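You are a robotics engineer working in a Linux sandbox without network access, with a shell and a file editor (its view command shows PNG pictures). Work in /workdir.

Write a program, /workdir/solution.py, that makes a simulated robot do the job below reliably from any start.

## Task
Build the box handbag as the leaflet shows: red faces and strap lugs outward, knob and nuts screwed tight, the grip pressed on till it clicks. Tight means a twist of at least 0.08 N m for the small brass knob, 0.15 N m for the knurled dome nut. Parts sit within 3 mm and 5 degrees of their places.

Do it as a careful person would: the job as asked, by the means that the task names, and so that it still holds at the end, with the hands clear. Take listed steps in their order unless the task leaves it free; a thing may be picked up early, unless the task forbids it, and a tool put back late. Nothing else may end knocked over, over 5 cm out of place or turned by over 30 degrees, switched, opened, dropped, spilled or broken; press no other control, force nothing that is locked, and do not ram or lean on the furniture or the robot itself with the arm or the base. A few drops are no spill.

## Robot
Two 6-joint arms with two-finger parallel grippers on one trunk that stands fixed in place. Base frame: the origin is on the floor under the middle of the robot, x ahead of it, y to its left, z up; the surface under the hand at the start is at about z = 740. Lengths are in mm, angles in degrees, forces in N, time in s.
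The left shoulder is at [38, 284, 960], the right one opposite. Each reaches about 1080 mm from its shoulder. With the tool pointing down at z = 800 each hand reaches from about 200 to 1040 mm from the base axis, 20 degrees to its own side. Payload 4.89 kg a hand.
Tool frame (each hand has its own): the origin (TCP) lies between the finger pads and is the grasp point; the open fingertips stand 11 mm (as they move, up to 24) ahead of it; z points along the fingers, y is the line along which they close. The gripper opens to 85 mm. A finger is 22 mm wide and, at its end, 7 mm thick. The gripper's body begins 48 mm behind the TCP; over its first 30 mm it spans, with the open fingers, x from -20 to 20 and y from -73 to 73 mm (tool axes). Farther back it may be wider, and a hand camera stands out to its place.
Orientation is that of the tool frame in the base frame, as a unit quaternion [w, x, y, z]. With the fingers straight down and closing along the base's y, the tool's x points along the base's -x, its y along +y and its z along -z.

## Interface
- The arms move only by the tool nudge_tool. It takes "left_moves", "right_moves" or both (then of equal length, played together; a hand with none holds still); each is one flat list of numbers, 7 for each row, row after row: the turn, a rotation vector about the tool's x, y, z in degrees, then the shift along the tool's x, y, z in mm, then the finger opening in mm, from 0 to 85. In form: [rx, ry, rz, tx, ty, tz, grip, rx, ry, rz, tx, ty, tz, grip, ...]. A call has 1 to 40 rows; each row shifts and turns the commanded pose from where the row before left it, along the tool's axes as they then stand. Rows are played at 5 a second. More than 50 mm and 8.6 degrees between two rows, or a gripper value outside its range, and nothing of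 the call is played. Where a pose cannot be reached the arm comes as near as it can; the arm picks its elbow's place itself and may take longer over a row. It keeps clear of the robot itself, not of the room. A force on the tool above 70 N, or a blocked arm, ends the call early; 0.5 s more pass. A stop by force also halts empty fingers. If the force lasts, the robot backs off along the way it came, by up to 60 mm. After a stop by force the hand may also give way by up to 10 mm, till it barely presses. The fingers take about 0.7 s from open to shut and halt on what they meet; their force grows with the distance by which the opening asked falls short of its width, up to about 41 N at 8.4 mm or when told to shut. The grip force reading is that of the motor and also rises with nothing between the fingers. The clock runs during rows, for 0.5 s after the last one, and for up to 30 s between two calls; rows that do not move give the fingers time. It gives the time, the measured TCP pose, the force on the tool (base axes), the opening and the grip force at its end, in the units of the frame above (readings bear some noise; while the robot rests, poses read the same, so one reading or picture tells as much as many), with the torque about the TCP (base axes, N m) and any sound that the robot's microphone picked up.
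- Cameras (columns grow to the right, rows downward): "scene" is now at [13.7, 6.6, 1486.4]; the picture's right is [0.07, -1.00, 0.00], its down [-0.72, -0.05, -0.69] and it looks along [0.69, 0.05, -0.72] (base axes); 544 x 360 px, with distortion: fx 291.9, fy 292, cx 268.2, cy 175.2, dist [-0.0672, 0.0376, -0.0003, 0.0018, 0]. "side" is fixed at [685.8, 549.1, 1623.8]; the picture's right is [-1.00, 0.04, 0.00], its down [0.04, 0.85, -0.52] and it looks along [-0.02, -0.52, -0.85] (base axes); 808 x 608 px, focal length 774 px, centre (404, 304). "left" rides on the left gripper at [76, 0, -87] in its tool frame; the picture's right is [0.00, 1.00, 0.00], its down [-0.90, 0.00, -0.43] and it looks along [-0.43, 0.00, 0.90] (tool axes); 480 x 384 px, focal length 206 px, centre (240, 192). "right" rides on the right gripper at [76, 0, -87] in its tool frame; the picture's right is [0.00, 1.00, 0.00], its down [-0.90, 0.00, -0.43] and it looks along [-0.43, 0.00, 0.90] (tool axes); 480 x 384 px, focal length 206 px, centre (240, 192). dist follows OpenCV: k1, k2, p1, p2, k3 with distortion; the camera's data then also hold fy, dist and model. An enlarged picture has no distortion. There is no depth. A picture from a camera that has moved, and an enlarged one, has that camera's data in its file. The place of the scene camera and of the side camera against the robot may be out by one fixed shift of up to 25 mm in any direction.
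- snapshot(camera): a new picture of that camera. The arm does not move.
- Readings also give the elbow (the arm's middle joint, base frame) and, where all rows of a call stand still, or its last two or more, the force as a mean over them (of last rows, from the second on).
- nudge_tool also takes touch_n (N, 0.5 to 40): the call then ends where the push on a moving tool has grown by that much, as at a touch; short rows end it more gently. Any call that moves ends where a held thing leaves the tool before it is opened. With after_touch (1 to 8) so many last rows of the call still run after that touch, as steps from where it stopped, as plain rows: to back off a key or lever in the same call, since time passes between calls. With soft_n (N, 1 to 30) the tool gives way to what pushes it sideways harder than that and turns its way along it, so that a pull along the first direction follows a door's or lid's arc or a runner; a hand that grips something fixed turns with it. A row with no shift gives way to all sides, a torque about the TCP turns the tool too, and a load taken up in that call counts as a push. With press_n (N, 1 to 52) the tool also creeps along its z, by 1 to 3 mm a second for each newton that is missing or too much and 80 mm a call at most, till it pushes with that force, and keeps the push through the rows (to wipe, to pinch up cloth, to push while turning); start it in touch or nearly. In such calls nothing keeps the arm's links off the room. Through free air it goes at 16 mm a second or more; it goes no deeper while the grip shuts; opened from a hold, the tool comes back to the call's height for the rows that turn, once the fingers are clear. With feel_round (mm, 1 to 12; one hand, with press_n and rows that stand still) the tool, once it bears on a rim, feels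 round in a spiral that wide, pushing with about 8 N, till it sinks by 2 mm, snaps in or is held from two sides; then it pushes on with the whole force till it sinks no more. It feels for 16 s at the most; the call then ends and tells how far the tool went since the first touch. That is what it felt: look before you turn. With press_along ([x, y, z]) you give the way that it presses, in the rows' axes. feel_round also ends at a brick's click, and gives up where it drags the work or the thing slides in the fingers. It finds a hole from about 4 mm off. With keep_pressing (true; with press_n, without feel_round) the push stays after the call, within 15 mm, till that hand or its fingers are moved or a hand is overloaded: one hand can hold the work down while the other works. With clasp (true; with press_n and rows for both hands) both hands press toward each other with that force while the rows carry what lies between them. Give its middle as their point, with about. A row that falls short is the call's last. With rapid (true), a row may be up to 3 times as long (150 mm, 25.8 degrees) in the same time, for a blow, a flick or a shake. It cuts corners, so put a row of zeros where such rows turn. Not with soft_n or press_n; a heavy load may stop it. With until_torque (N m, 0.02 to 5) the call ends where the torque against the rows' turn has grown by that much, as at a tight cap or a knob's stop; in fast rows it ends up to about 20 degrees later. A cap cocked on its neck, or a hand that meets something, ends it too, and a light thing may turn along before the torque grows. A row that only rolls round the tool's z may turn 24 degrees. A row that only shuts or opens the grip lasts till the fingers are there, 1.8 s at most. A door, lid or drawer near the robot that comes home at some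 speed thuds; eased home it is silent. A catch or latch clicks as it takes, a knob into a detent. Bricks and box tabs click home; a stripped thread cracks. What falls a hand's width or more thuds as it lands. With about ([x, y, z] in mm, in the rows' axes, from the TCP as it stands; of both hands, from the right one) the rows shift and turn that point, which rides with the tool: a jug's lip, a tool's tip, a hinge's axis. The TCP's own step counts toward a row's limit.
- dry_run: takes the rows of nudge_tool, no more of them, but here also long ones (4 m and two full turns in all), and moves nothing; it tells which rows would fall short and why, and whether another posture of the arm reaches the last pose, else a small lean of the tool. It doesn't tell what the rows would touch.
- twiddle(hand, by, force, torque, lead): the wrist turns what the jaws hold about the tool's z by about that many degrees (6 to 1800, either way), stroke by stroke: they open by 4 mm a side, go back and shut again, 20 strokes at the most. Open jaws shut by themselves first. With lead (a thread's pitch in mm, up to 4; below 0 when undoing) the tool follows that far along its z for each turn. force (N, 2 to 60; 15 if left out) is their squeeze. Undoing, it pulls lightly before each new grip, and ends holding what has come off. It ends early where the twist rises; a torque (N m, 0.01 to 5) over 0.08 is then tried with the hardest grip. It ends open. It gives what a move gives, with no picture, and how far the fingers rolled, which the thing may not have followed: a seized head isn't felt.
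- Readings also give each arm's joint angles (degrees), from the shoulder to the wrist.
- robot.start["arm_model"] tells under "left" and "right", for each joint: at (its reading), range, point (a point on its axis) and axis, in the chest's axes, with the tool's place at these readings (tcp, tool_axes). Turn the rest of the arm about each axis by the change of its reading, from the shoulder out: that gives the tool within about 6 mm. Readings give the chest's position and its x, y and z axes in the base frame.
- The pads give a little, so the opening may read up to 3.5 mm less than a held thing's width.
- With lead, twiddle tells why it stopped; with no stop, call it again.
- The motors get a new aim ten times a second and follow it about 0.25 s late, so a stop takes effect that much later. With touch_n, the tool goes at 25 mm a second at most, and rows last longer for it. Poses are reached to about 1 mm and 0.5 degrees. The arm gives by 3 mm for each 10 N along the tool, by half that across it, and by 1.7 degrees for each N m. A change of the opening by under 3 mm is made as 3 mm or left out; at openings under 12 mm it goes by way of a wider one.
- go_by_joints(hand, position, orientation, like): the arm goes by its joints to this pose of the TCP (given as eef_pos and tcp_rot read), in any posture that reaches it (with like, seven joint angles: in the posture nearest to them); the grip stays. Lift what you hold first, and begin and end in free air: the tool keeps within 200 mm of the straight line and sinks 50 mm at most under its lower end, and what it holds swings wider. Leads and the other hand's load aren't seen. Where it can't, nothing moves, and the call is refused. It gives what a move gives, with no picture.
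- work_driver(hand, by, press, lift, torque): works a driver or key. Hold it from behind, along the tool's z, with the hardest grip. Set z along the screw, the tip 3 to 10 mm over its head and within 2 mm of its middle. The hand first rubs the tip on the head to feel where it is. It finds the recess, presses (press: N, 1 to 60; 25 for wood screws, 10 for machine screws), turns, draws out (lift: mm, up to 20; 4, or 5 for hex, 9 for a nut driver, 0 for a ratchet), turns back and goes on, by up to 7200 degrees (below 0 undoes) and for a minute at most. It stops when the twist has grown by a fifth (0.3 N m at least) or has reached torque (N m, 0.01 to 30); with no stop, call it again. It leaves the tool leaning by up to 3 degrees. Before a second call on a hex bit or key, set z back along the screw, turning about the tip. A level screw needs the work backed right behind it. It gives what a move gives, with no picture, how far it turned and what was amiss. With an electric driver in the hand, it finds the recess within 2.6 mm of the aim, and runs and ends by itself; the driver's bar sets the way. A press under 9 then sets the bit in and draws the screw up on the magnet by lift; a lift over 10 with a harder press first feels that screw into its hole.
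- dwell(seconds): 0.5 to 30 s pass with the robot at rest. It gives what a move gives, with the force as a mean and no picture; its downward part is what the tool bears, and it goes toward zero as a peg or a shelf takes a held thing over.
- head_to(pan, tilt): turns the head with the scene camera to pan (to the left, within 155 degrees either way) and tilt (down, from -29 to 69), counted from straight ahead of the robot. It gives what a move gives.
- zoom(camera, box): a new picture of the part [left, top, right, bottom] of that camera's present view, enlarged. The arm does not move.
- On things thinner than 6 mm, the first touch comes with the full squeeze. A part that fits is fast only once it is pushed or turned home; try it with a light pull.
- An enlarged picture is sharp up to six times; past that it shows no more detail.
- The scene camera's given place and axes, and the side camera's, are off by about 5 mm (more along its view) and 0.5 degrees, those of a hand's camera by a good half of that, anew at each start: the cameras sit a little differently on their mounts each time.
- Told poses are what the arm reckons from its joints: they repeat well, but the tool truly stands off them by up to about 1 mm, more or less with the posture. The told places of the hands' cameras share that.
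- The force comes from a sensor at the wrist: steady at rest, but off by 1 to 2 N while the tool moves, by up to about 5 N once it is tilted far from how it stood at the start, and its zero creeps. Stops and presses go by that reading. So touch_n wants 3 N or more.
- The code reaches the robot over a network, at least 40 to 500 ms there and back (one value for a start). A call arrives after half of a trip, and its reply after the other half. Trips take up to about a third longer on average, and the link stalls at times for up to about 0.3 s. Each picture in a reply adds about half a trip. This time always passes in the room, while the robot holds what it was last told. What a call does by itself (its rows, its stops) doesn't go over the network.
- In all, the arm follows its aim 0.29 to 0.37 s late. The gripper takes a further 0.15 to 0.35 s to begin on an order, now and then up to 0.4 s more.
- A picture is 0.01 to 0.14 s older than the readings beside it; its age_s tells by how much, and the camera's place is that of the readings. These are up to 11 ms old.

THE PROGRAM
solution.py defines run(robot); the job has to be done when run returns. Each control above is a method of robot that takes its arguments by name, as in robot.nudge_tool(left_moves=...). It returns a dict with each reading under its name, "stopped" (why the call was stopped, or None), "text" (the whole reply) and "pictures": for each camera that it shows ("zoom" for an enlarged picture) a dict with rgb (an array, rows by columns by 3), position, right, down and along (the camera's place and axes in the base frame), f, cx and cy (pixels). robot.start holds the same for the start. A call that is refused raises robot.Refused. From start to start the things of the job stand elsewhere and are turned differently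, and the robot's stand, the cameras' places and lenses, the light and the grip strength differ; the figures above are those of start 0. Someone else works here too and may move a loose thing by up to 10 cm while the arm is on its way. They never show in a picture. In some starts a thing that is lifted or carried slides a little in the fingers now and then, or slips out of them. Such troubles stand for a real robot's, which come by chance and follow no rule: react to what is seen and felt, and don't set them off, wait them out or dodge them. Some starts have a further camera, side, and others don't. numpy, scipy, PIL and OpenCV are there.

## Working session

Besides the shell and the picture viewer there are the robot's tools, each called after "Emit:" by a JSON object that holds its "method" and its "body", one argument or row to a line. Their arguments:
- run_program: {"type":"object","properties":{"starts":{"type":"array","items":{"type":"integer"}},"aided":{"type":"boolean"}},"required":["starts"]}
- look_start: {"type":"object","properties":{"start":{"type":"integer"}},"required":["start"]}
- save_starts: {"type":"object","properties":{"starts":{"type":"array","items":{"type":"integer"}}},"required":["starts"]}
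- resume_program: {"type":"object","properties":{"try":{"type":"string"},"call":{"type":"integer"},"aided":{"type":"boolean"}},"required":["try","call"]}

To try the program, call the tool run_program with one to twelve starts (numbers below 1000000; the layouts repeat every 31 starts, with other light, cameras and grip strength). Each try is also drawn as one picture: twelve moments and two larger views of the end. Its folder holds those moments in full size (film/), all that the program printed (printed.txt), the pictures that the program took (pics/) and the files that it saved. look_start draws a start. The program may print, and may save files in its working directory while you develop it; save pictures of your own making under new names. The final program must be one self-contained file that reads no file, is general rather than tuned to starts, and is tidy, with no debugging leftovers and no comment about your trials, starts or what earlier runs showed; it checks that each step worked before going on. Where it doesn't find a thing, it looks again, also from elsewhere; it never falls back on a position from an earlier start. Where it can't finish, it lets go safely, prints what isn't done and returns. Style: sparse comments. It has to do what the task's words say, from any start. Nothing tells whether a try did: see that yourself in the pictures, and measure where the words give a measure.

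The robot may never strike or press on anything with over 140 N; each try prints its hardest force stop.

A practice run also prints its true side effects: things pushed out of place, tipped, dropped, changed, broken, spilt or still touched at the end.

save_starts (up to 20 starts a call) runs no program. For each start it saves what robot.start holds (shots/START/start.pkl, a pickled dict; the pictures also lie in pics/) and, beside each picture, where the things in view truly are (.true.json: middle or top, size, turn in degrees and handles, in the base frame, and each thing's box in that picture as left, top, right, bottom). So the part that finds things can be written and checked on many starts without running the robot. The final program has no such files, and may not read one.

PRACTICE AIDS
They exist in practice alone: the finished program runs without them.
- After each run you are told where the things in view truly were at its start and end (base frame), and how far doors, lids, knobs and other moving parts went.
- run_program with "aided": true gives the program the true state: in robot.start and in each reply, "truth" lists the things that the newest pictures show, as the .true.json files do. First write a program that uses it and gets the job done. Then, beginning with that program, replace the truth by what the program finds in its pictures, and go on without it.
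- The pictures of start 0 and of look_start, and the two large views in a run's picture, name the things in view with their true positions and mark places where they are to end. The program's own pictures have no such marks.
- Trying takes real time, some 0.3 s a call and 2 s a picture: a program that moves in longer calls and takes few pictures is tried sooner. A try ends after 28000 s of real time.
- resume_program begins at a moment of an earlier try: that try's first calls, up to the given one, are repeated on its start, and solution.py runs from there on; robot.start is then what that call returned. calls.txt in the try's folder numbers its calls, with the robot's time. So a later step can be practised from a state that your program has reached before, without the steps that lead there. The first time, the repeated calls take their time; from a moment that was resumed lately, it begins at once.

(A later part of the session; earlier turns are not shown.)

```bash
cd /workdir; ls; ls dev dev/src; wc -l dev/src/*.py solution.py; cat dev/dbg.py
```

```text
dev
pics
runs
shots
solution.py
start0
tools_ls.py
dev:
ba.py
brief.sh
build.py
cal0.py
cal1.py
cal2.py
colours.pkl
dbg.py
det.py
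e1.py
e2.py
fix0.pkl
fix1.pkl
fix2.pkl
lib0.py
m1.py
m2.py
mont.py
off.py
opt.py
opt2.py
ortho.py
show.py
src
src_old1
sv.py
t_cal.py
x.py

dev/src:
10_geometry.py
20_shapes.py
30_vision.py
40_finding.py
50_arm.py
60_planning.py
70_job.py
   238 dev/src/10_geometry.py
   182 dev/src/20_shapes.py
   155 dev/src/30_vision.py
   255 dev/src/40_finding.py
   191 dev/src/50_arm.py
   283 dev/src/60_planning.py
   514 dev/src/70_job.py
  1937 solution.py
  3755 total
import pickle, time, traceback, builtins
np.set_printoptions(suppress=True, precision=2, linewidth=250)
LOG = open('log.txt', 'w')
class Spy:
    def __init__(self, robot):
        self.z, self.r, self.start, self.n, self.clock, self.truth = int('zoom' in robot.start.get('pictures', {})), robot, robot.start, 0, 0, []
        self.Refused = robot.Refused
        self.seen = {}; self.note(robot.start)
    def note(self, out):
        for t in out.get('truth', []): self.seen[t['name'], tuple(np.round(np.array(t['centre']) / 4))] = t
    def __getattr__(self, name):
        def call(**k):
            out = getattr(self.r, name)(**k)
            self.n += 1
            self.z += name == 'zoom'
            self.clock = out.get('clock', self.clock)
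            if 'truth' in out: self.truth = out['truth']; self.note(out)
            if name not in ('zoom', 'snapshot'):
                h = k.get('hand') or ('left' if 'left_moves' in k else 'right')
                mv = k.get(h + '_moves', [])
                opts = {a: b for a, b in k.items() if not a.endswith('_moves') and a != 'hand'}
                extra = [l for l in out['text'].split('\n') if not l.startswith(('left_', 'right_', 'clock', 'chest', 'head pan', 'left joints', 'right joints'))]
                log(' ', name[:5], h[0], len(mv) // 7, opts or '', out[h + '_eef_pos'], 'F', out[h + '_wrist_force'], 'T', out[h + '_wrist_torque'], 'w', out[h + '_width'], 'j', out[h + '_joint angles'][-1], ' '.join(extra)[:400])
            return out
        return call
SPY = None
def log(*a):
    builtins.print(f'[{SPY.n} {SPY.clock:.0f}]' if SPY else '', *a, file=LOG, flush=True)
def print(*a):
    log('SAY', *a); builtins.print(f'[{SPY.n}]', *a)
def six(T): return np.r_[T[:3, 3], turn_of(T)]
FITS, STATES = [], {}
_view = View.__init__
def _init(self, *a, **k):
    _view(self, *a, **k); self.n = SPY.z
View.__init__ = _init
def packb(b): return (b.kind, b.pose.copy(), 2 * np.abs(b.shape.solids[4].points[:, 1]).min() if b.kind == 'gripper' else 0)
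def packv(v): return dict(n=v.n, told=v.told, f=v.f, centre=v.centre, camera=v.camera, fix=v.fix.copy(), hands=[packb(h) for h in v.hands])
def record(who, bodies, views, others, before, r, k={}):
    FITS.append(dict(who=who, n=SPY.n, before=before, views=[packv(v) for v in views], others=[packb(b) for b in others if b not in bodies], k=k,
                     after=[packb(b) for b in bodies], agree=r, fixes=[v.fix.copy() for v in views]))
    ax = k.get('axes'); B, A = before[0][1], bodies[0].pose
    ax = frame(apply(B, bodies[0].shape.middle)) if ax is None else ax
    log(f'FIT{len(FITS) - 1}', who, bodies[0].kind, round(r, 2), 'moved', six(inv(ax) @ A @ inv(B) @ ax), 'mid', bodies[0].middle, 'tilt', round(angle(A[:3, 2], Z)))
def caller():
    return [f.name for f in traceback.extract_stack(limit=5)[:-2] if f.name[0] != '<'][-1]
_fit, _settle = fit, settle
def fit(bodies, views, others=(), *a, **k):
    who, before = caller(), [packb(b) for b in bodies]
    r = _fit(bodies, views, others, *a, **k)
    if who not in ('settle', 'refit'): record(who, bodies, views, others, before, r, k)
    return r
def settle(part, views, others, *a, **k):
    who, before = caller(), [packb(part)]
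    r = _settle(part, views, others, *a, **k)
    if who != 'judge': record(who, [part], views, others, before, r)
    return r
NAMES = {'walnut bag end': 'end', 'badge leather panel': 'badge', 'pocket leather panel': 'pocket', 'cream divider': 'divider', 'walnut bag rim': 'rim', 'leather bag top': 'top', 'strap lug': 'lug', 'black collar': 'collar', 'brass bag handle': 'handle', 'small brass knob': 'knob', 'black leather grip': 'grip', 'knurled dome nut': 'nut'}
def from_truth(t):
    kind = NAMES[t['name']]
    yaw = t['yaw'] + (180 if kind in ('badge', 'pocket') else 0)
    if kind in ROUND: yaw = 0
    return Body(kind, frame(t['centre'], (0, 0, yaw)) @ frame(-shape_of(kind).middle))
def save():
    pickle.dump(FITS, open('fits.pkl', 'wb')); pickle.dump(STATES, open('states.pkl', 'wb'))
def state(job):
    return dict(board=job.board.pose, base=job.base.pose, leaflet=job.leaflet.pose, loose=[(b.kind, b.pose) for b in job.loose], built=[(s.pose, s.body and s.body.pose) for s in job.seats],
                fix=[a.fix for a in job.arms], head=job.head.fix, asked=[a.asked for a in job.arms])
def truths(kind): return [(t['centre'], t['yaw'], t['tilt']) for t in SPY.truth if NAMES.get(t['name']) == kind]
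def traced(name):
    f = getattr(Job, name)
    def g(self, *a, **k):
        if name in ('take', 'put_down', 'hand_over', 'mount'): log('DO', name, a[0].name, *[x.kind if hasattr(x, 'kind') else six(x.pose if hasattr(x, 'pose') else x).round() if not np.isscalar(x) else x for x in a[1:]])
        if name in ('advance', 'survey') and self.leaflet and not any(arm.load for arm in self.arms):
            STATES[SPY.n] = state(self); log('STEP', a[0].kind if name == 'advance' else 'survey'); save()
        if name == 'take_stock': FITS.append(dict(who='stock', n=SPY.n, views=[packv(v) for v in a[0].views], others=[packb(b) for b in a[0].known], before=[packb(b) for b in self.loose])); mine = FITS[-1]; t0 = time.time()
        r = f(self, *a, **k)
        if name == 'take_stock':
            mine.update(after=[packb(b) for b in self.loose], fixes=[v.fix for v in a[0].views], agree=0)
            log(f'STOCK FIT{len(FITS) - 1}', f'{time.time() - t0:.0f}s missing', self.missing(), ' '.join(f'{b.kind}{b.middle.round().astype(int).tolist()}t{angle(b.pose[:3, 2], Z):.0f}' for b in self.loose).replace(', ', ','))
        elif name == 'measure_hold':
            log(name, round(r, 2), 'hold', six(a[0].hold @ a[0].grasp.pose))
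            if FITS: FITS.append(dict(FITS[-1], who='hold', after=[packb(a[0].load)], agree=r))
        elif name in ('seated', 'inspect'): log(name, r, 'TRUTH', truths(a[1].kind))
        elif r is not None: log(name, np.round(r, 2))
        return r
    setattr(Job, name, g)
for name in ('measure_hold', 'lower', 'take', 'put_down', 'hand_over', 'mount', 'advance', 'survey', 'take_stock', 'seated', 'inspect'): traced(name)

def restore(robot, run, call):
    S = pickle.load(open(f'/workdir/runs/{run}/states.pkl', 'rb'))[call]
    robot.start = pickle.load(open(f'/workdir/runs/{run}/start.pkl', 'rb'))
    robot.n = call
    def find_bag(job):
        job.set_board(S['board'])
        job.base, job.leaflet = [Body(k, S[k]) for k in ('base', 'leaflet')]
        job.loose = [Body(*b) for b in S['loose']]
        for s, (pose, at) in zip(job.seats, S['built']):
            s.pose, s.body = pose, None if at is None else Body(s.kind, at)
        job.head.fix = S['head']
        r = robot.dwell(seconds=0.5)
        for a, fix, asked in zip(job.arms, S['fix'], S['asked']):
            a.fix, a.asked = fix, asked
            a.read(r); a.aim = a.pose
        return 'resume'
    Job.find_bag, survey = find_bag, Job.survey
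    Job.survey = lambda self, views=(): survey(self) if views != 'resume' or RESUME[2:] else None
_run = run
def run(robot):
    global SPY
    SPY = Spy(robot)
    if RESUME: restore(SPY, *RESUME[:2])
    pickle.dump(SPY.start, open('start.pkl', 'wb'))
    try: _run(SPY)
    except Exception as e: builtins.print(SPY.n, repr(e)); log(traceback.format_exc())
    save()
RESUME = None
```

```bash
cd /workdir; cat dev/src/70_job.py
```

```text
# ---------------------------------------------------------------- the job

# Places (from the bag's middle, y toward the arm's side) and turns from which a hand looks over the table.
STATIONS = [[(-130, 190, 300, 0), (-10, 280, 300, -75), (-100, 330, 300, 60)],
            [(70, 60, 290, 0), (-170, 40, 260, 150), (60, 330, 260, -30)],
            [(-30, 120, 280, -90), (-20, 380, 260, 120), (-150, 200, 240, -120)]]


def refit(trial, views, others, axes):
    return fit([trial], views, others, reaches=(2.5, 1.5, 0.8, 0.4, 0.3), spread=(3, 1, 3, 0.5, 5, 1), axes=axes)


def next_offset(misses):
    """The likeliest sideways offset of an opening, given the offsets at which it was missed and by how much at least."""
    grid = np.array(list(itertools.product(np.arange(-3, 3.1, 0.15), repeat=2)))
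    chance = 1 / (1 + (grid ** 2).sum(axis=1) / 0.9 ** 2) ** 2
    for offset, window, trust in misses:
        chance *= 1 - trust * np.exp(-(np.linalg.norm(grid - offset, axis=1) / (1.15 * window)) ** 4)
    return grid[chance.argmax()]


class Job(Bench):
    def __init__(self, robot):
        super().__init__([Arm(robot, 'left'), Arm(robot, 'right')])
        self.robot, self.head = robot, Head(robot)

    # ------------------------------------------------------------ getting about

    def carry(self, arm, goal):
        arm.go(*route(arm, goal, self.things(arm.load) + self.other(arm).bulk()), step=25 if arm.load else 40)

    def park(self, arm):
        goal = pointing((380, arm.side * 470, 1100))
        if gap(arm.pose, goal)[0] > 20:
            self.carry(arm, goal)

    def park_both(self):
        for arm in self.arms:
            self.park(arm)

    def travel(self, arm, goal):
        self.park(self.other(arm))
        self.carry(arm, goal)

    # ------------------------------------------------------------ looking

    def find_bag(self):
        """Finds the board and the bag's base on it, and learns how the cameras sit on their mounts."""
        for turn in (None, (0, 48), (25, 48), (-25, 48)):
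            self.park_both()
            if turn:
                self.head.turn(*turn)
            view = self.head.zoom([0, 0, *self.head.lens['size']], self.bulk())
            if not (guesses := find_board(view)):
                continue
            self.set_board(guesses[0])
            views = [view for arm in self.arms for view in self.overview(arm)]
            options = dict(search=40, reaches=(10, 6, 4, 3), spread=(30, 30, 0, 0, 0, 3))
            boards = [Body('board', pose) for pose in guesses]
            agree = [fit([board], views, **options) for board in boards]
            if max(agree) > 0.3:
                self.set_board(boards[np.argmax(agree)].pose)
                self.set_board(rigid(sum(self.calibrate(arm, views) for arm in self.arms[::-1]) / 2))
                self.park_both()
                self.calibrate_head()
                return views
        raise Trouble('the board with the base was not found')

    def calibrate(self, arm, views):
        """Looks at a rod from many sides, to learn how the hand's camera sits on its mount and where the bag stands."""
        views, rod = [v for v in views if v.camera == arm.name], apply(self.base.pose, (arm.side * ROD_X, 0, 0))
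        for yaw, lean in ((-90, (0, 0, 0)), (0, (0, -25, 0)), (0, (0, 12, 0)), (60, (25 * arm.side, 0, 0)),
                          (90, (0, 0, 0)), (150, (0, 0, 0))):
            pose = pointing(rod + 60 * Z, arm.side * yaw, lean) @ frame((-35, 0, -135))
            if room(arm, pose, 85, self.things()) > 12:
                self.travel(arm, pose)
                views += [arm.look(rod + box((-40, 40), (-40, 40), (0, ROD_TOP)), 5),
                          arm.look(apply(self.base.pose, box((-130, 130), (-60, 60), (0,))), 5)]
        marks = [Body(kind, self.base.pose) for kind in ('board', 'base', 'tips')]
        options = dict(spread=(20, 20, 0, 0, 0, 3), cameras={arm.name: (4, 4, 4, 0.4, 0.4, 0.4)})
        fit(marks[:2], views, search=12, reaches=(2.5, 1.5, 1), **options)
        marks[2].pose = marks[0].pose
        fit(marks, views, search=3, reaches=(1, 0.6, 0.4, 0.3), **options)
        arm.fix = views[0].fix
        return marks[0].pose

    def calibrate_head(self):
        views = [self.head.look(apply(self.base.pose, box(xs, (-120, 210), (0, ROD_TOP))), 5, self.bulk())
                 for xs in ((-380, -100), (-140, 140), (100, 380))]
        marks = [Body(kind, self.base.pose) for kind in ('board', 'base', 'tips')]
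        options = dict(spread=(0,) * 6, cameras={'scene': (15, 15, 15, 0.5, 0.5, 0.5)})
        fit(marks[:2], views, search=30, reaches=(8, 5, 3, 2, 1.2), **options)
        fit(marks, views, reaches=(2, 1.2, 0.7, 0.5), **options)
        self.head.fix = views[0].fix

    def bulk(self):
        return [body for arm in self.arms for body in arm.bulk()]

    def overview(self, arm, stations=STATIONS[0]):
        """Pictures of the arm's side of the table."""
        views = []
        for x, y, z, yaw in stations:
            pose = pointing(self.base.pose[:3, 3] + (x, arm.side * y, z), arm.side * yaw)
            if room(arm, pose, 85, self.things()) > 12:
                arm.asked = 85.0
                self.travel(arm, pose)
                views += arm.sweep()
        return views

    def head_views(self):
        """Pictures of the table from the head."""
        self.park_both()
        return [self.head.look(apply(self.base.pose, box((x, x + 330), (y, y + 240), (0, 60))), 10, self.bulk())
                for x in (-495, -165, 165) for y in (-230, 10)]

    def from_afar(self, points, margin, marks):
        """A picture from the head, with its camera's place trimmed to the marks in it."""
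        view = self.head.look(points, margin, self.bulk())
        fit([b.at(b.pose) for b in marks], [view], self.loose, search=3, reaches=(1.5, 1, 0.6), spread=(0,) * 6,
            cameras={'scene': (2, 2, 0, 0, 0, 0)})
        return view

    def survey(self, views=()):
        """Checks where the loose parts lie and looks for the missing ones, from more sides as long as some are."""
        views = list(views)
        for k, stations in enumerate(STATIONS):
            if k or not views:
                views += [view for arm in self.arms for view in self.overview(arm, stations)]
            if not k:
                views += self.head_views()
            finder = Finder(views, [b for b in (self.table, self.board, self.leaflet, *self.bag) if b])
            if not self.leaflet:
                self.leaflet = finder.leaflet(self.board.pose)
                finder.add(self.leaflet)
            self.take_stock(finder)
            if not self.missing():
                break
        for part in self.loose:
            part.pose = squared(part)

    def take_stock(self, finder):
        seen = [part.at(part.pose) for part in self.loose]
        scores = [finder.judge(part, [b for b in self.loose if b is not old]) for part, old in zip(seen, self.loose)]
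        self.loose = [part if score > FOUND else old for part, old, score in zip(seen, self.loose, scores)
                      if score > FOUND or finder.hidden(old)]
        for part in self.loose:
            finder.add(part)
        if panels := [kind for kind in self.missing() if kind in PANELS]:
            for part in finder.racked(panels, self.board.pose):
                self.loose.append(part)
                finder.add(part)
        seat, failed = next(seat for seat in self.seats if not seat.body), []
        while kinds := [kind for kind in self.missing() if failed.count(kind) < 2]:
            alike = {kind for group in (PANELS, SCREWED) if kinds[0] in group for kind in group if kind in kinds[1:]}
            hints = [raised(self.place_of(seat), h) for h in np.linspace(0, seat.entry, 4) if seat.kind == kinds[0]]
            if part := finder.find([kinds[0], *alike - {kinds[0]}], hints):
                self.loose.append(part)
                finder.add(part)
            else:
                failed.append(kinds[0])

    def inspect(self, arm, part, tool, opening):
        """Measures a part from two places, the last of them right behind the tool pose; True unless it lay otherwise."""
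        views, arm.asked = [], float(opening)
        aside = [tool @ frame((x, y, -110)) for x, y in ((-80, 50), (-80, -50), (0, 80), (0, -80), (-80, 0))]
        aside = [T for T in aside if room(arm, T, opening, self.things()) > 12][:1]
        for pose in aside + [backed(tool, 65)]:
            self.travel(arm, pose)
            views.append(arm.look(part.corners, 12))
        if part.kind in PANELS:
            views.append(self.from_afar(part.corners, 40, [self.board]))
        options = look_alikes(part, [part.kind])
        scores = [settle(option, views, self.things(part), 8) + 0.04 * (option is options[0]) for option in options]
        if max(scores) < 0.55:
            self.loose.remove(part)
            raise Trouble(f'the {part.kind} is not where it was')
        before, part.pose = part.at(part.pose), squared(options[np.argmax(scores)])
        return np.linalg.norm(part.middle - before.middle) < 8 and gap(part.pose, before.pose)[1] < 10

    def measure_hold(self, arm, afar=()):
        """Measures how the load sits in the fingers; with a view from afar, also whether it has slid."""
        part = arm.load
        views = [arm.look(np.vstack([part.corners, part.corners - 8 * Z]), 5), *afar]
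        part.pose = arm.pose @ arm.hold
        spread = (2, 1, 0, 0.5 * (part.kind in ('end', 'rim')), 0, 1 * (part.kind not in ROUND))
        agree = fit([part], views, self.bag, reaches=(1.5, 1, 0.6, 0.4, 0.3), spread=spread, axes=arm.pose)
        unslid = part.pose
        for slide, pitch in itertools.product((0, 3, 6, 9, 13), (0, -4, 4, -9, 9)) if afar else ():
            trial = part.at(raised(arm.pose @ frame(turn=(0, pitch, 0)) @ arm.hold, -slide))
            score = refit(trial, views, self.bag, arm.pose)
            if score > agree + 0.04 and np.abs(trial.corners - apply(unslid, part.shape.corners)).max() > 1.8:
                agree, part.pose = score, trial.pose
        arm.hold = inv(arm.pose) @ part.pose
        return agree

    # ------------------------------------------------------------ taking and putting down

    def close_on(self, arm, part, grasp):
        tool, opening = part.pose @ grasp.pose, arm.asked
        arm.go(backed(tool, 30))
        arrived = arm.move(tool, step=5, touch_n=5) or gap(arm.pose, tool)[0] < 2
        if arrived:
            arm.fingers(grasp.width - 10)
        if not arrived or abs(arm.opening - grasp.width + 0.7) > 2.5:
            arm.fingers(opening)
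            arm.go(backed(arm.pose, 50), step=15)
            raise Trouble(f'the fingers missed the {part.kind}')
        arm.load, arm.grasp, hold = part, grasp, inv(arm.pose) @ part.pose
        hold = frame((0, -apply(inv(arm.pose), tool[:3, 3])[1], 0)) @ hold
        arm.hold = tipped(hold, hold[:3, :3] @ grasp.pose[:3, 1], Y, (0, 0, 10))

    def take(self, arm, part, grasp, opening):
        if not self.inspect(arm, part, part.pose @ grasp.pose, opening):
            raise Rethink
        self.close_on(arm, part, grasp)
        self.measure_hold(arm)
        arm.go(raised(arm.pose, 30), step=12)

    def let_go(self, arm, gap=8):
        arm.load = None
        arm.fingers(arm.grasp.width + gap)

    def put_down(self, arm, pose):
        part, tool = arm.load, pose @ inv(arm.hold)
        self.carry(arm, raised(tool, 35))
        arm.move(raised(tool, -3), step=2.5, rest=0, touch_n=4)
        arm.move(raised(arm.pose, 0.6))
        self.let_go(arm, 9)
        part.pose = pose
        arm.go(backed(arm.pose, 60), step=15)

    def hand_over(self, giver, grasp, pose):
        taker, part = self.other(giver), giver.load
        self.carry(giver, pose @ inv(giver.hold))
        taker.asked = min(grasp.width + 16, 85.0)
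        self.carry(taker, backed(part.pose @ grasp.pose, 65))
        views = [arm.look(part.corners, 12) for arm in self.arms]
        for view in views:
            view.hands = [arm.hand() for arm in self.arms]
        fit([part], views, search=6)
        self.close_on(taker, part, grasp)
        self.let_go(giver, 12)
        giver.go(backed(giver.pose, 60), step=15)
        self.park(giver)
        self.measure_hold(taker)

    # ------------------------------------------------------------ setting in

    def place_of(self, seat):
        """Where a part has to go, as the parts that guide it now stand."""
        guides = [s for s in self.seats if s.kind == seat.guide]
        places = [s.body.pose @ inv(s.pose) @ seat.pose for s in guides] or [self.base.pose @ seat.pose]
        if len(places) == 1:
            return places[0]
        ends = [apply(s.body.pose @ inv(s.pose), (s.pose[0, 3] * 80 / ROD_X, *seat.pose[1:3, 3])) for s in guides]
        along = ends[0] - ends[1]
        return frame(np.mean(ends, axis=0), (0, 0, np.degrees(np.arctan2(along[1], along[0])))) @ frame(turn=turn_of(seat.pose))

    def sight(self, arm, seat):
        """By how much the bag appears shifted to this arm, in its present posture."""
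        pose, eye, length = self.place_of(seat), (arm.pose @ arm.mount)[:3, 3], arm.load.shape.size[0]
        reach = 0 if length < 60 else ROD_X if seat.guide == 'tips' else length / 2
        spot = min(apply(pose, [(x, 0, seat.entry) for x in (-reach, reach)]), key=lambda p: np.linalg.norm(p - eye))
        view = arm.look(spot + box((-15, 15), (-15, 15), (-25, 0)), 12)
        view.hands.append(arm.load)
        guides = [b for b in self.bag if b.kind == seat.guide] or [Body('tips', self.base.pose), self.base]
        seen = [b.at(b.pose) for b in guides]
        fit(seen, [view], [b for b in self.bag if b not in guides], search=3, reaches=(1.2, 0.7, 0.4, 0.3), spread=(2, 2, 0, 0, 0, 0))
        return seen[0].pose @ inv(guides[0].pose)

    def aim_at(self, arm, seat):
        """Brings the load beside its seat and looks at both; returns where the seat appears to this arm."""
        part = arm.load
        aside = (-45, 0, 0) if part.shape.size[0] < 60 and seat.kind != 'grip' else (0, 45, 0)
        over = raised(self.place_of(seat), seat.entry + 22) @ inv(arm.hold)
        self.carry(arm, next((T for T in (over @ frame(aside), over @ frame((0, -45, 0)))
                              if room(arm, T, arm.opening, self.things(part), load=[part.at(T @ arm.hold)]) > 11), over))
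        shift = self.sight(arm, seat)
        marks = [b.at(shift @ b.pose) for b in [Body('tips', self.base.pose), *self.bag]]
        self.measure_hold(arm, [self.from_afar(np.vstack([part.corners, self.base.corners]), 10, marks)])
        return shift @ self.place_of(seat)

    def lower(self, arm, pose, seat):
        """Lowers the load toward a pose till something bears it; returns how high it then stands over that pose.

        A panel goes into its slots one corner first. Long parts are lowered more gently, as they turn in the fingers."""
        tool = pose @ inv(arm.hold)
        step, force = (1.1, 3.5) if arm.load.shape.size[0] > 100 else (1.8, 6)
        if seat.kind in PANELS and arm.pose[2, 3] - tool[2, 3] > seat.entry:
            tilted = [raised(pose, seat.entry + h) @ frame((82 + x, 0, 0), (0, pitch, 0)) @ frame((-82, 0, 0)) @ inv(arm.hold)
                      for x, h, pitch in ((-1.4, 3, 3), (-1.4, -4.5, 3), (0.8, -4.5, 3), (0.8, -5, 0))]
            arm.move(tilted[0], step=5)
            if not arm.move(*tilted[1:], step=step, turn=0.4, rest=0, touch_n=force):
                return seat.entry
        gentle = seat.entry - 15 * (seat.kind not in PANELS)
        for floor, step, force in ((seat.entry + 3, 5, 6), (gentle, step, force), (6, 5, 7), (-3, 2, 6)):
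            goal = raised(tool, max(floor, -3))
            if goal[2, 3] < arm.pose[2, 3] - 1 and not arm.move(goal, step=step, rest=0, touch_n=force):
                break
        return arm.pose[2, 3] - tool[2, 3]

    def set_in(self, arm, seat):
        """Lowers the load into its seat, lifting it and trying a little aside where it catches."""
        home = {'end': 3.5, 'top': 3.4, 'knob': 99, 'nut': 99, 'grip': 99}.get(seat.kind, 7)
        misses = []
        for _ in range(4):
            pose, offset = self.aim_at(arm, seat), next_offset(misses)
            arm.go(frame((*offset, seat.entry + 14)) @ pose @ inv(arm.hold), step=15)
            for _ in range(3 if seat.kind in PANELS else 8):
                left = self.lower(arm, frame((*offset, 0)) @ pose, seat)
                if left < home:
                    return
                at_entry = left > seat.entry - 4
                misses.append((offset if seat.kind in PANELS else (arm.load.pose - pose)[:2, 3], 1.3 if at_entry else 0.5, 0.93))
                offset = next_offset(misses)
                arm.move(raised(arm.pose, 5 if at_entry else 2), frame((*offset, left + 4)) @ pose @ inv(arm.hold), step=3)
            arm.go(raised(arm.pose, seat.entry + 12 - left), step=8)
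            misses = [(offset, window, 0.6) for offset, window, _ in misses]
        raise Trouble(f'the {seat.kind} did not go in')

    def screw(self, arm, seat):
        """Starts the load on its thread, then turns it till the twist says that it is tight.

        A nut is turned in short strokes, which keep the knuckles off the handle."""
        torque, pitch, stroke = (0.12, 0.8, 1080) if seat.kind == 'knob' else (0.22, 1.0, 110)
        over = arm.pose @ frame(turn=(0, 0, -55))
        arm.move(over, turn=12, press_n=3)
        arm.move(arm.aim @ frame(turn=(0, 0, 110)), turn=10, press_n=4)
        over[2, 3] = (self.place_of(seat) @ inv(arm.hold))[2, 3] + 1
        self.let_go(arm)
        for _ in range(5400 // stroke):
            arm.move(over, step=3, turn=20)
            arm.read(self.robot.twiddle(hand=arm.name, by=stroke, force=15, torque=torque, lead=pitch))
            arm.aim = arm.pose
            if 'torque asked' in arm.said:
                seat.fast = True
                break
        arm.move(over @ frame(turn=(0, 0, 55)), step=3, turn=20)

    def snap(self, arm, seat):
        """Presses the load on, ever harder, till it clicks."""
        for force in (15, 28, 40, 50):
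            arm.play([np.eye(4)] * 8, press_n=force)
            if 'click' in arm.said:
                seat.fast = True
                break
        self.let_go(arm)

    def mount(self, arm, seat, pose):
        part, seat.pose = arm.load, pose
        self.set_in(arm, seat)
        if seat.kind in SCREWED:
            self.screw(arm, seat)
        elif seat.kind == 'grip':
            self.snap(arm, seat)
        else:
            self.let_go(arm)
        part.pose = self.place_of(seat)
        arm.go(raised(arm.pose, 60), step=15)
        self.verify(arm, seat, part)

    def verify(self, arm, seat, part):
        """Looks whether a part sits, and where the bag now stands: the base has play in its jig, each part on its rods."""
        top = max(body.corners[:, 2].max() for body in self.bag + [part])
        centre = self.base.pose[:3, 3] * (1, 1, 0) + (0, 0, top + 60)
        poses = [pointing(centre, yaw) @ frame((x, 0, 0)) for x in (-40, 0, 30) for yaw in (0, 180)]
        self.travel(arm, next((T for T in poses if room(arm, T, arm.opening, self.things()) > 12), arm.pose))
        views = [arm.look(apply(self.base.pose, box((x - 30, x + 30), (-30, 30), (80, ROD_TOP))), 5) for x in (-ROD_X, ROD_X)]
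        marks = [Body(kind, self.base.pose) for kind in ('tips', 'base')]
        if fit(marks, views, self.bag[1:] + [part], search=3, reaches=(1.2, 0.7, 0.4, 0.3), spread=(2, 2, 0, 0, 0, 1)) > 0.6:
            motion = marks[0].pose @ inv(self.base.pose)
            for body in self.bag + [part]:
                body.pose = rigid(motion @ body.pose)
        views.append(arm.look(part.corners, 8))
        afar = self.from_afar(np.vstack([part.corners, self.base.corners]), 10, self.bag)
        if not self.seated(seat, part, views + [afar]):
            raise Trouble(f'the {part.kind} does not sit in its place')
        for body in [part] + [s.body for s in self.seats if s.kind == 'end' and s.body and not self.seats[5].body]:
            fit([body], views, self.things(), reaches=(1.2, 0.7, 0.4, 0.3), spread=(1, 1, 0, 0, 0, 2))

    def seated(self, seat, part, views):
        """Counts a part as built in if the views show it in its seat."""
        place = self.place_of(seat)
        trials = [part.at(raised(place, h)) for h in (0, 4, 8)]
        scores = [fit([b], views, self.things(part), reaches=(2, 1.2, 0.7, 0.5), spread=(2, 2, 2, 2, 2, 2)) for b in trials]
        best = trials[np.argmax(scores + np.array([0.08, 0, 0]))]
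        distance, turn = np.linalg.norm(best.middle - apply(place, part.shape.middle)), gap(best.pose, place)[1]
        if max(scores) > 0.4 and distance < 3 and turn < 6 and seat.fast:
            self.loose.remove(part)
            seat.body, part.pose = part, place
        return bool(seat.body)

    # ------------------------------------------------------------ what to do next

    def onward(self, arm, grasp, part, seat):
        """The step that sets a held part in, or puts it down ready for that."""
        if (pose := self.seat_for(arm, grasp, part, seat)) is not None:
            return partial(self.mount, arm, seat, pose)
        if grasp.toward[2] < -0.7 and part.kind not in PANELS:
            pose = self.place_for(arm, grasp, part, Z, lambda: self.way_in(part, seat, self.things(part)))
            return None if pose is None else partial(self.put_down, arm, pose)
        return None

    def passes(self, arm, grasp, part, seat):
        """Steps by which the other arm takes a held part over and goes on with it."""
        holding = [gripper(backed(grasp.pose, d), min(grasp.width + 12, 85)) for d in (0, 40)]
        choice = [g for g in grasps_of(part.kind) if (g.upright or g.toward[2] < -0.7 and part.kind not in PANELS)
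                  and 60 < angle(g.toward, grasp.toward) < 136]
        for taken in sorted(choice, key=lambda g: g.cost + 10 * (not g.upright) + abs(angle(g.toward, grasp.toward) - 90) / 10):
            if (clearance([gripper(backed(taken.pose, d), min(taken.width + 16, 85)) for d in (0, 40)], holding) > 9
                    and (pose := self.meeting(arm, grasp, taken, part)) is not None
                    and (step := self.onward(self.other(arm), taken, part, seat))):
                return [partial(self.hand_over, arm, taken, pose), step]
        return None

    def plan(self, part, seat, things, detours=2):
        """Steps that bring a part into its seat, or at least nearer to lying ready for that."""
        def ways(wanted, count):
            for arm, grasp, opening in itertools.islice(self.takes(part, wanted, things), count):
                yield arm, grasp, partial(self.take, arm, part, grasp, opening)

        if way := self.way_in(part, seat, things):
            arm, grasp, opening, pose = way
            return [partial(self.take, arm, part, grasp, opening), partial(self.mount, arm, seat, pose)]
        for arm, grasp, take in ways(lambda g: g.toward[2] < -0.7 and part.kind not in PANELS, 40):
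            if step := self.onward(arm, grasp, part, seat):
                return [take, step]
        for arm, grasp, take in ways(lambda g: part.shape.radius > 70, 16):
            if steps := self.passes(arm, grasp, part, seat):
                return [take, *steps]
        for depth, wanted in itertools.product(range(detours), (lambda g: abs(g.toward[2]) < 0.72, lambda g: g.toward[2] > 0.72)):
            for arm, grasp, take in ways(wanted, 6):
                pose = self.place_for(arm, grasp, part, grasp.upside(part.kind), lambda: self.plan(part, seat, self.things(part), depth))
                if pose is not None:
                    return [take, partial(self.put_down, arm, pose)]
        return None

    def clear_way(self, part, seat):
        """Steps that move a neighbour aside which keeps the hands from a part."""
        near = [b for b in self.loose if b is not part and b.kind not in PANELS and clearance([part], [b], 90) < 90]
        for body in sorted(near, key=lambda b: clearance([part], [b], 90)):
            if self.plan(part, seat, self.things(part, body)) and not self.burdens(body):
                for arm, grasp, opening in itertools.islice(self.takes(body, None, self.things(body)), 20):
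                    if (pose := self.place_for(arm, grasp, body, grasp.upside(body.kind))) is not None:
                        return [partial(self.take, arm, body, grasp, opening), partial(self.put_down, arm, pose)]
        return None

    def burdens(self, part):
        """Loose parts that lie on this one."""
        lifted = [part.at(raised(part.pose, h)) for h in (5, 10, 20)]
        return [b for b in self.loose if b is not part and clearance(lifted, [b]) < min(-1.5, clearance([part], [b]) - 0.5)]

    def advance(self, seat):
        """Does the next thing toward filling a seat."""
        parts = sorted((p for p in self.loose if p.kind == seat.kind), key=lambda p: gap(p.pose, self.place_of(seat))[0])
        if not parts:
            raise Trouble(f'the {seat.kind} was not found')
        plans = itertools.chain((self.plan(p, seat, self.things(p)) for p in parts if not self.burdens(p)),
                                (self.clear_way(p, seat) for p in parts))
        steps = next(filter(None, plans), None)
        if not steps:
            raise Trouble(f'found no way to take the {seat.kind}')
        for step in steps:
            step()

    def free_hands(self):
        """Puts down what the hands hold."""
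        for arm in filter(lambda arm: arm.load, self.arms):
            part = arm.load
            pose = self.place_for(arm, arm.grasp, part, arm.grasp.upside(part.kind))
            try:
                if pose is not None:
                    self.put_down(arm, pose)
            except Trouble as trouble:
                print(trouble)
            if arm.load:
                arm.move(raised(arm.pose, TABLE_Z - part.corners[:, 2].min()), step=4, touch_n=5)
                self.let_go(arm)
                arm.move(backed(arm.pose, 60), step=15)

    def build(self):
        self.survey(self.find_bag())
        for seat in self.seats:
            lost = False
            for _ in range(14):
                try:
                    if lost:
                        self.free_hands()
                        self.survey()
                    lost = False
                    if not seat.body:
                        self.advance(seat)
                except Rethink:
                    pass
                except Trouble as trouble:
                    print(trouble)
                    lost = True
                if seat.body:
                    break
            else:
                raise Trouble(f'gave up on the {seat.kind}')


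def run(robot):
    job = Job(robot)
    for task in (job.build, job.free_hands, job.park_both):
        try:
            task()
        except (Trouble, robot.Refused) as trouble:
            print(trouble)
    undone = [seat.kind for seat in job.seats if not seat.body]
    print('Not done: ' + ', '.join(undone) if undone else 'The handbag is built.')
```

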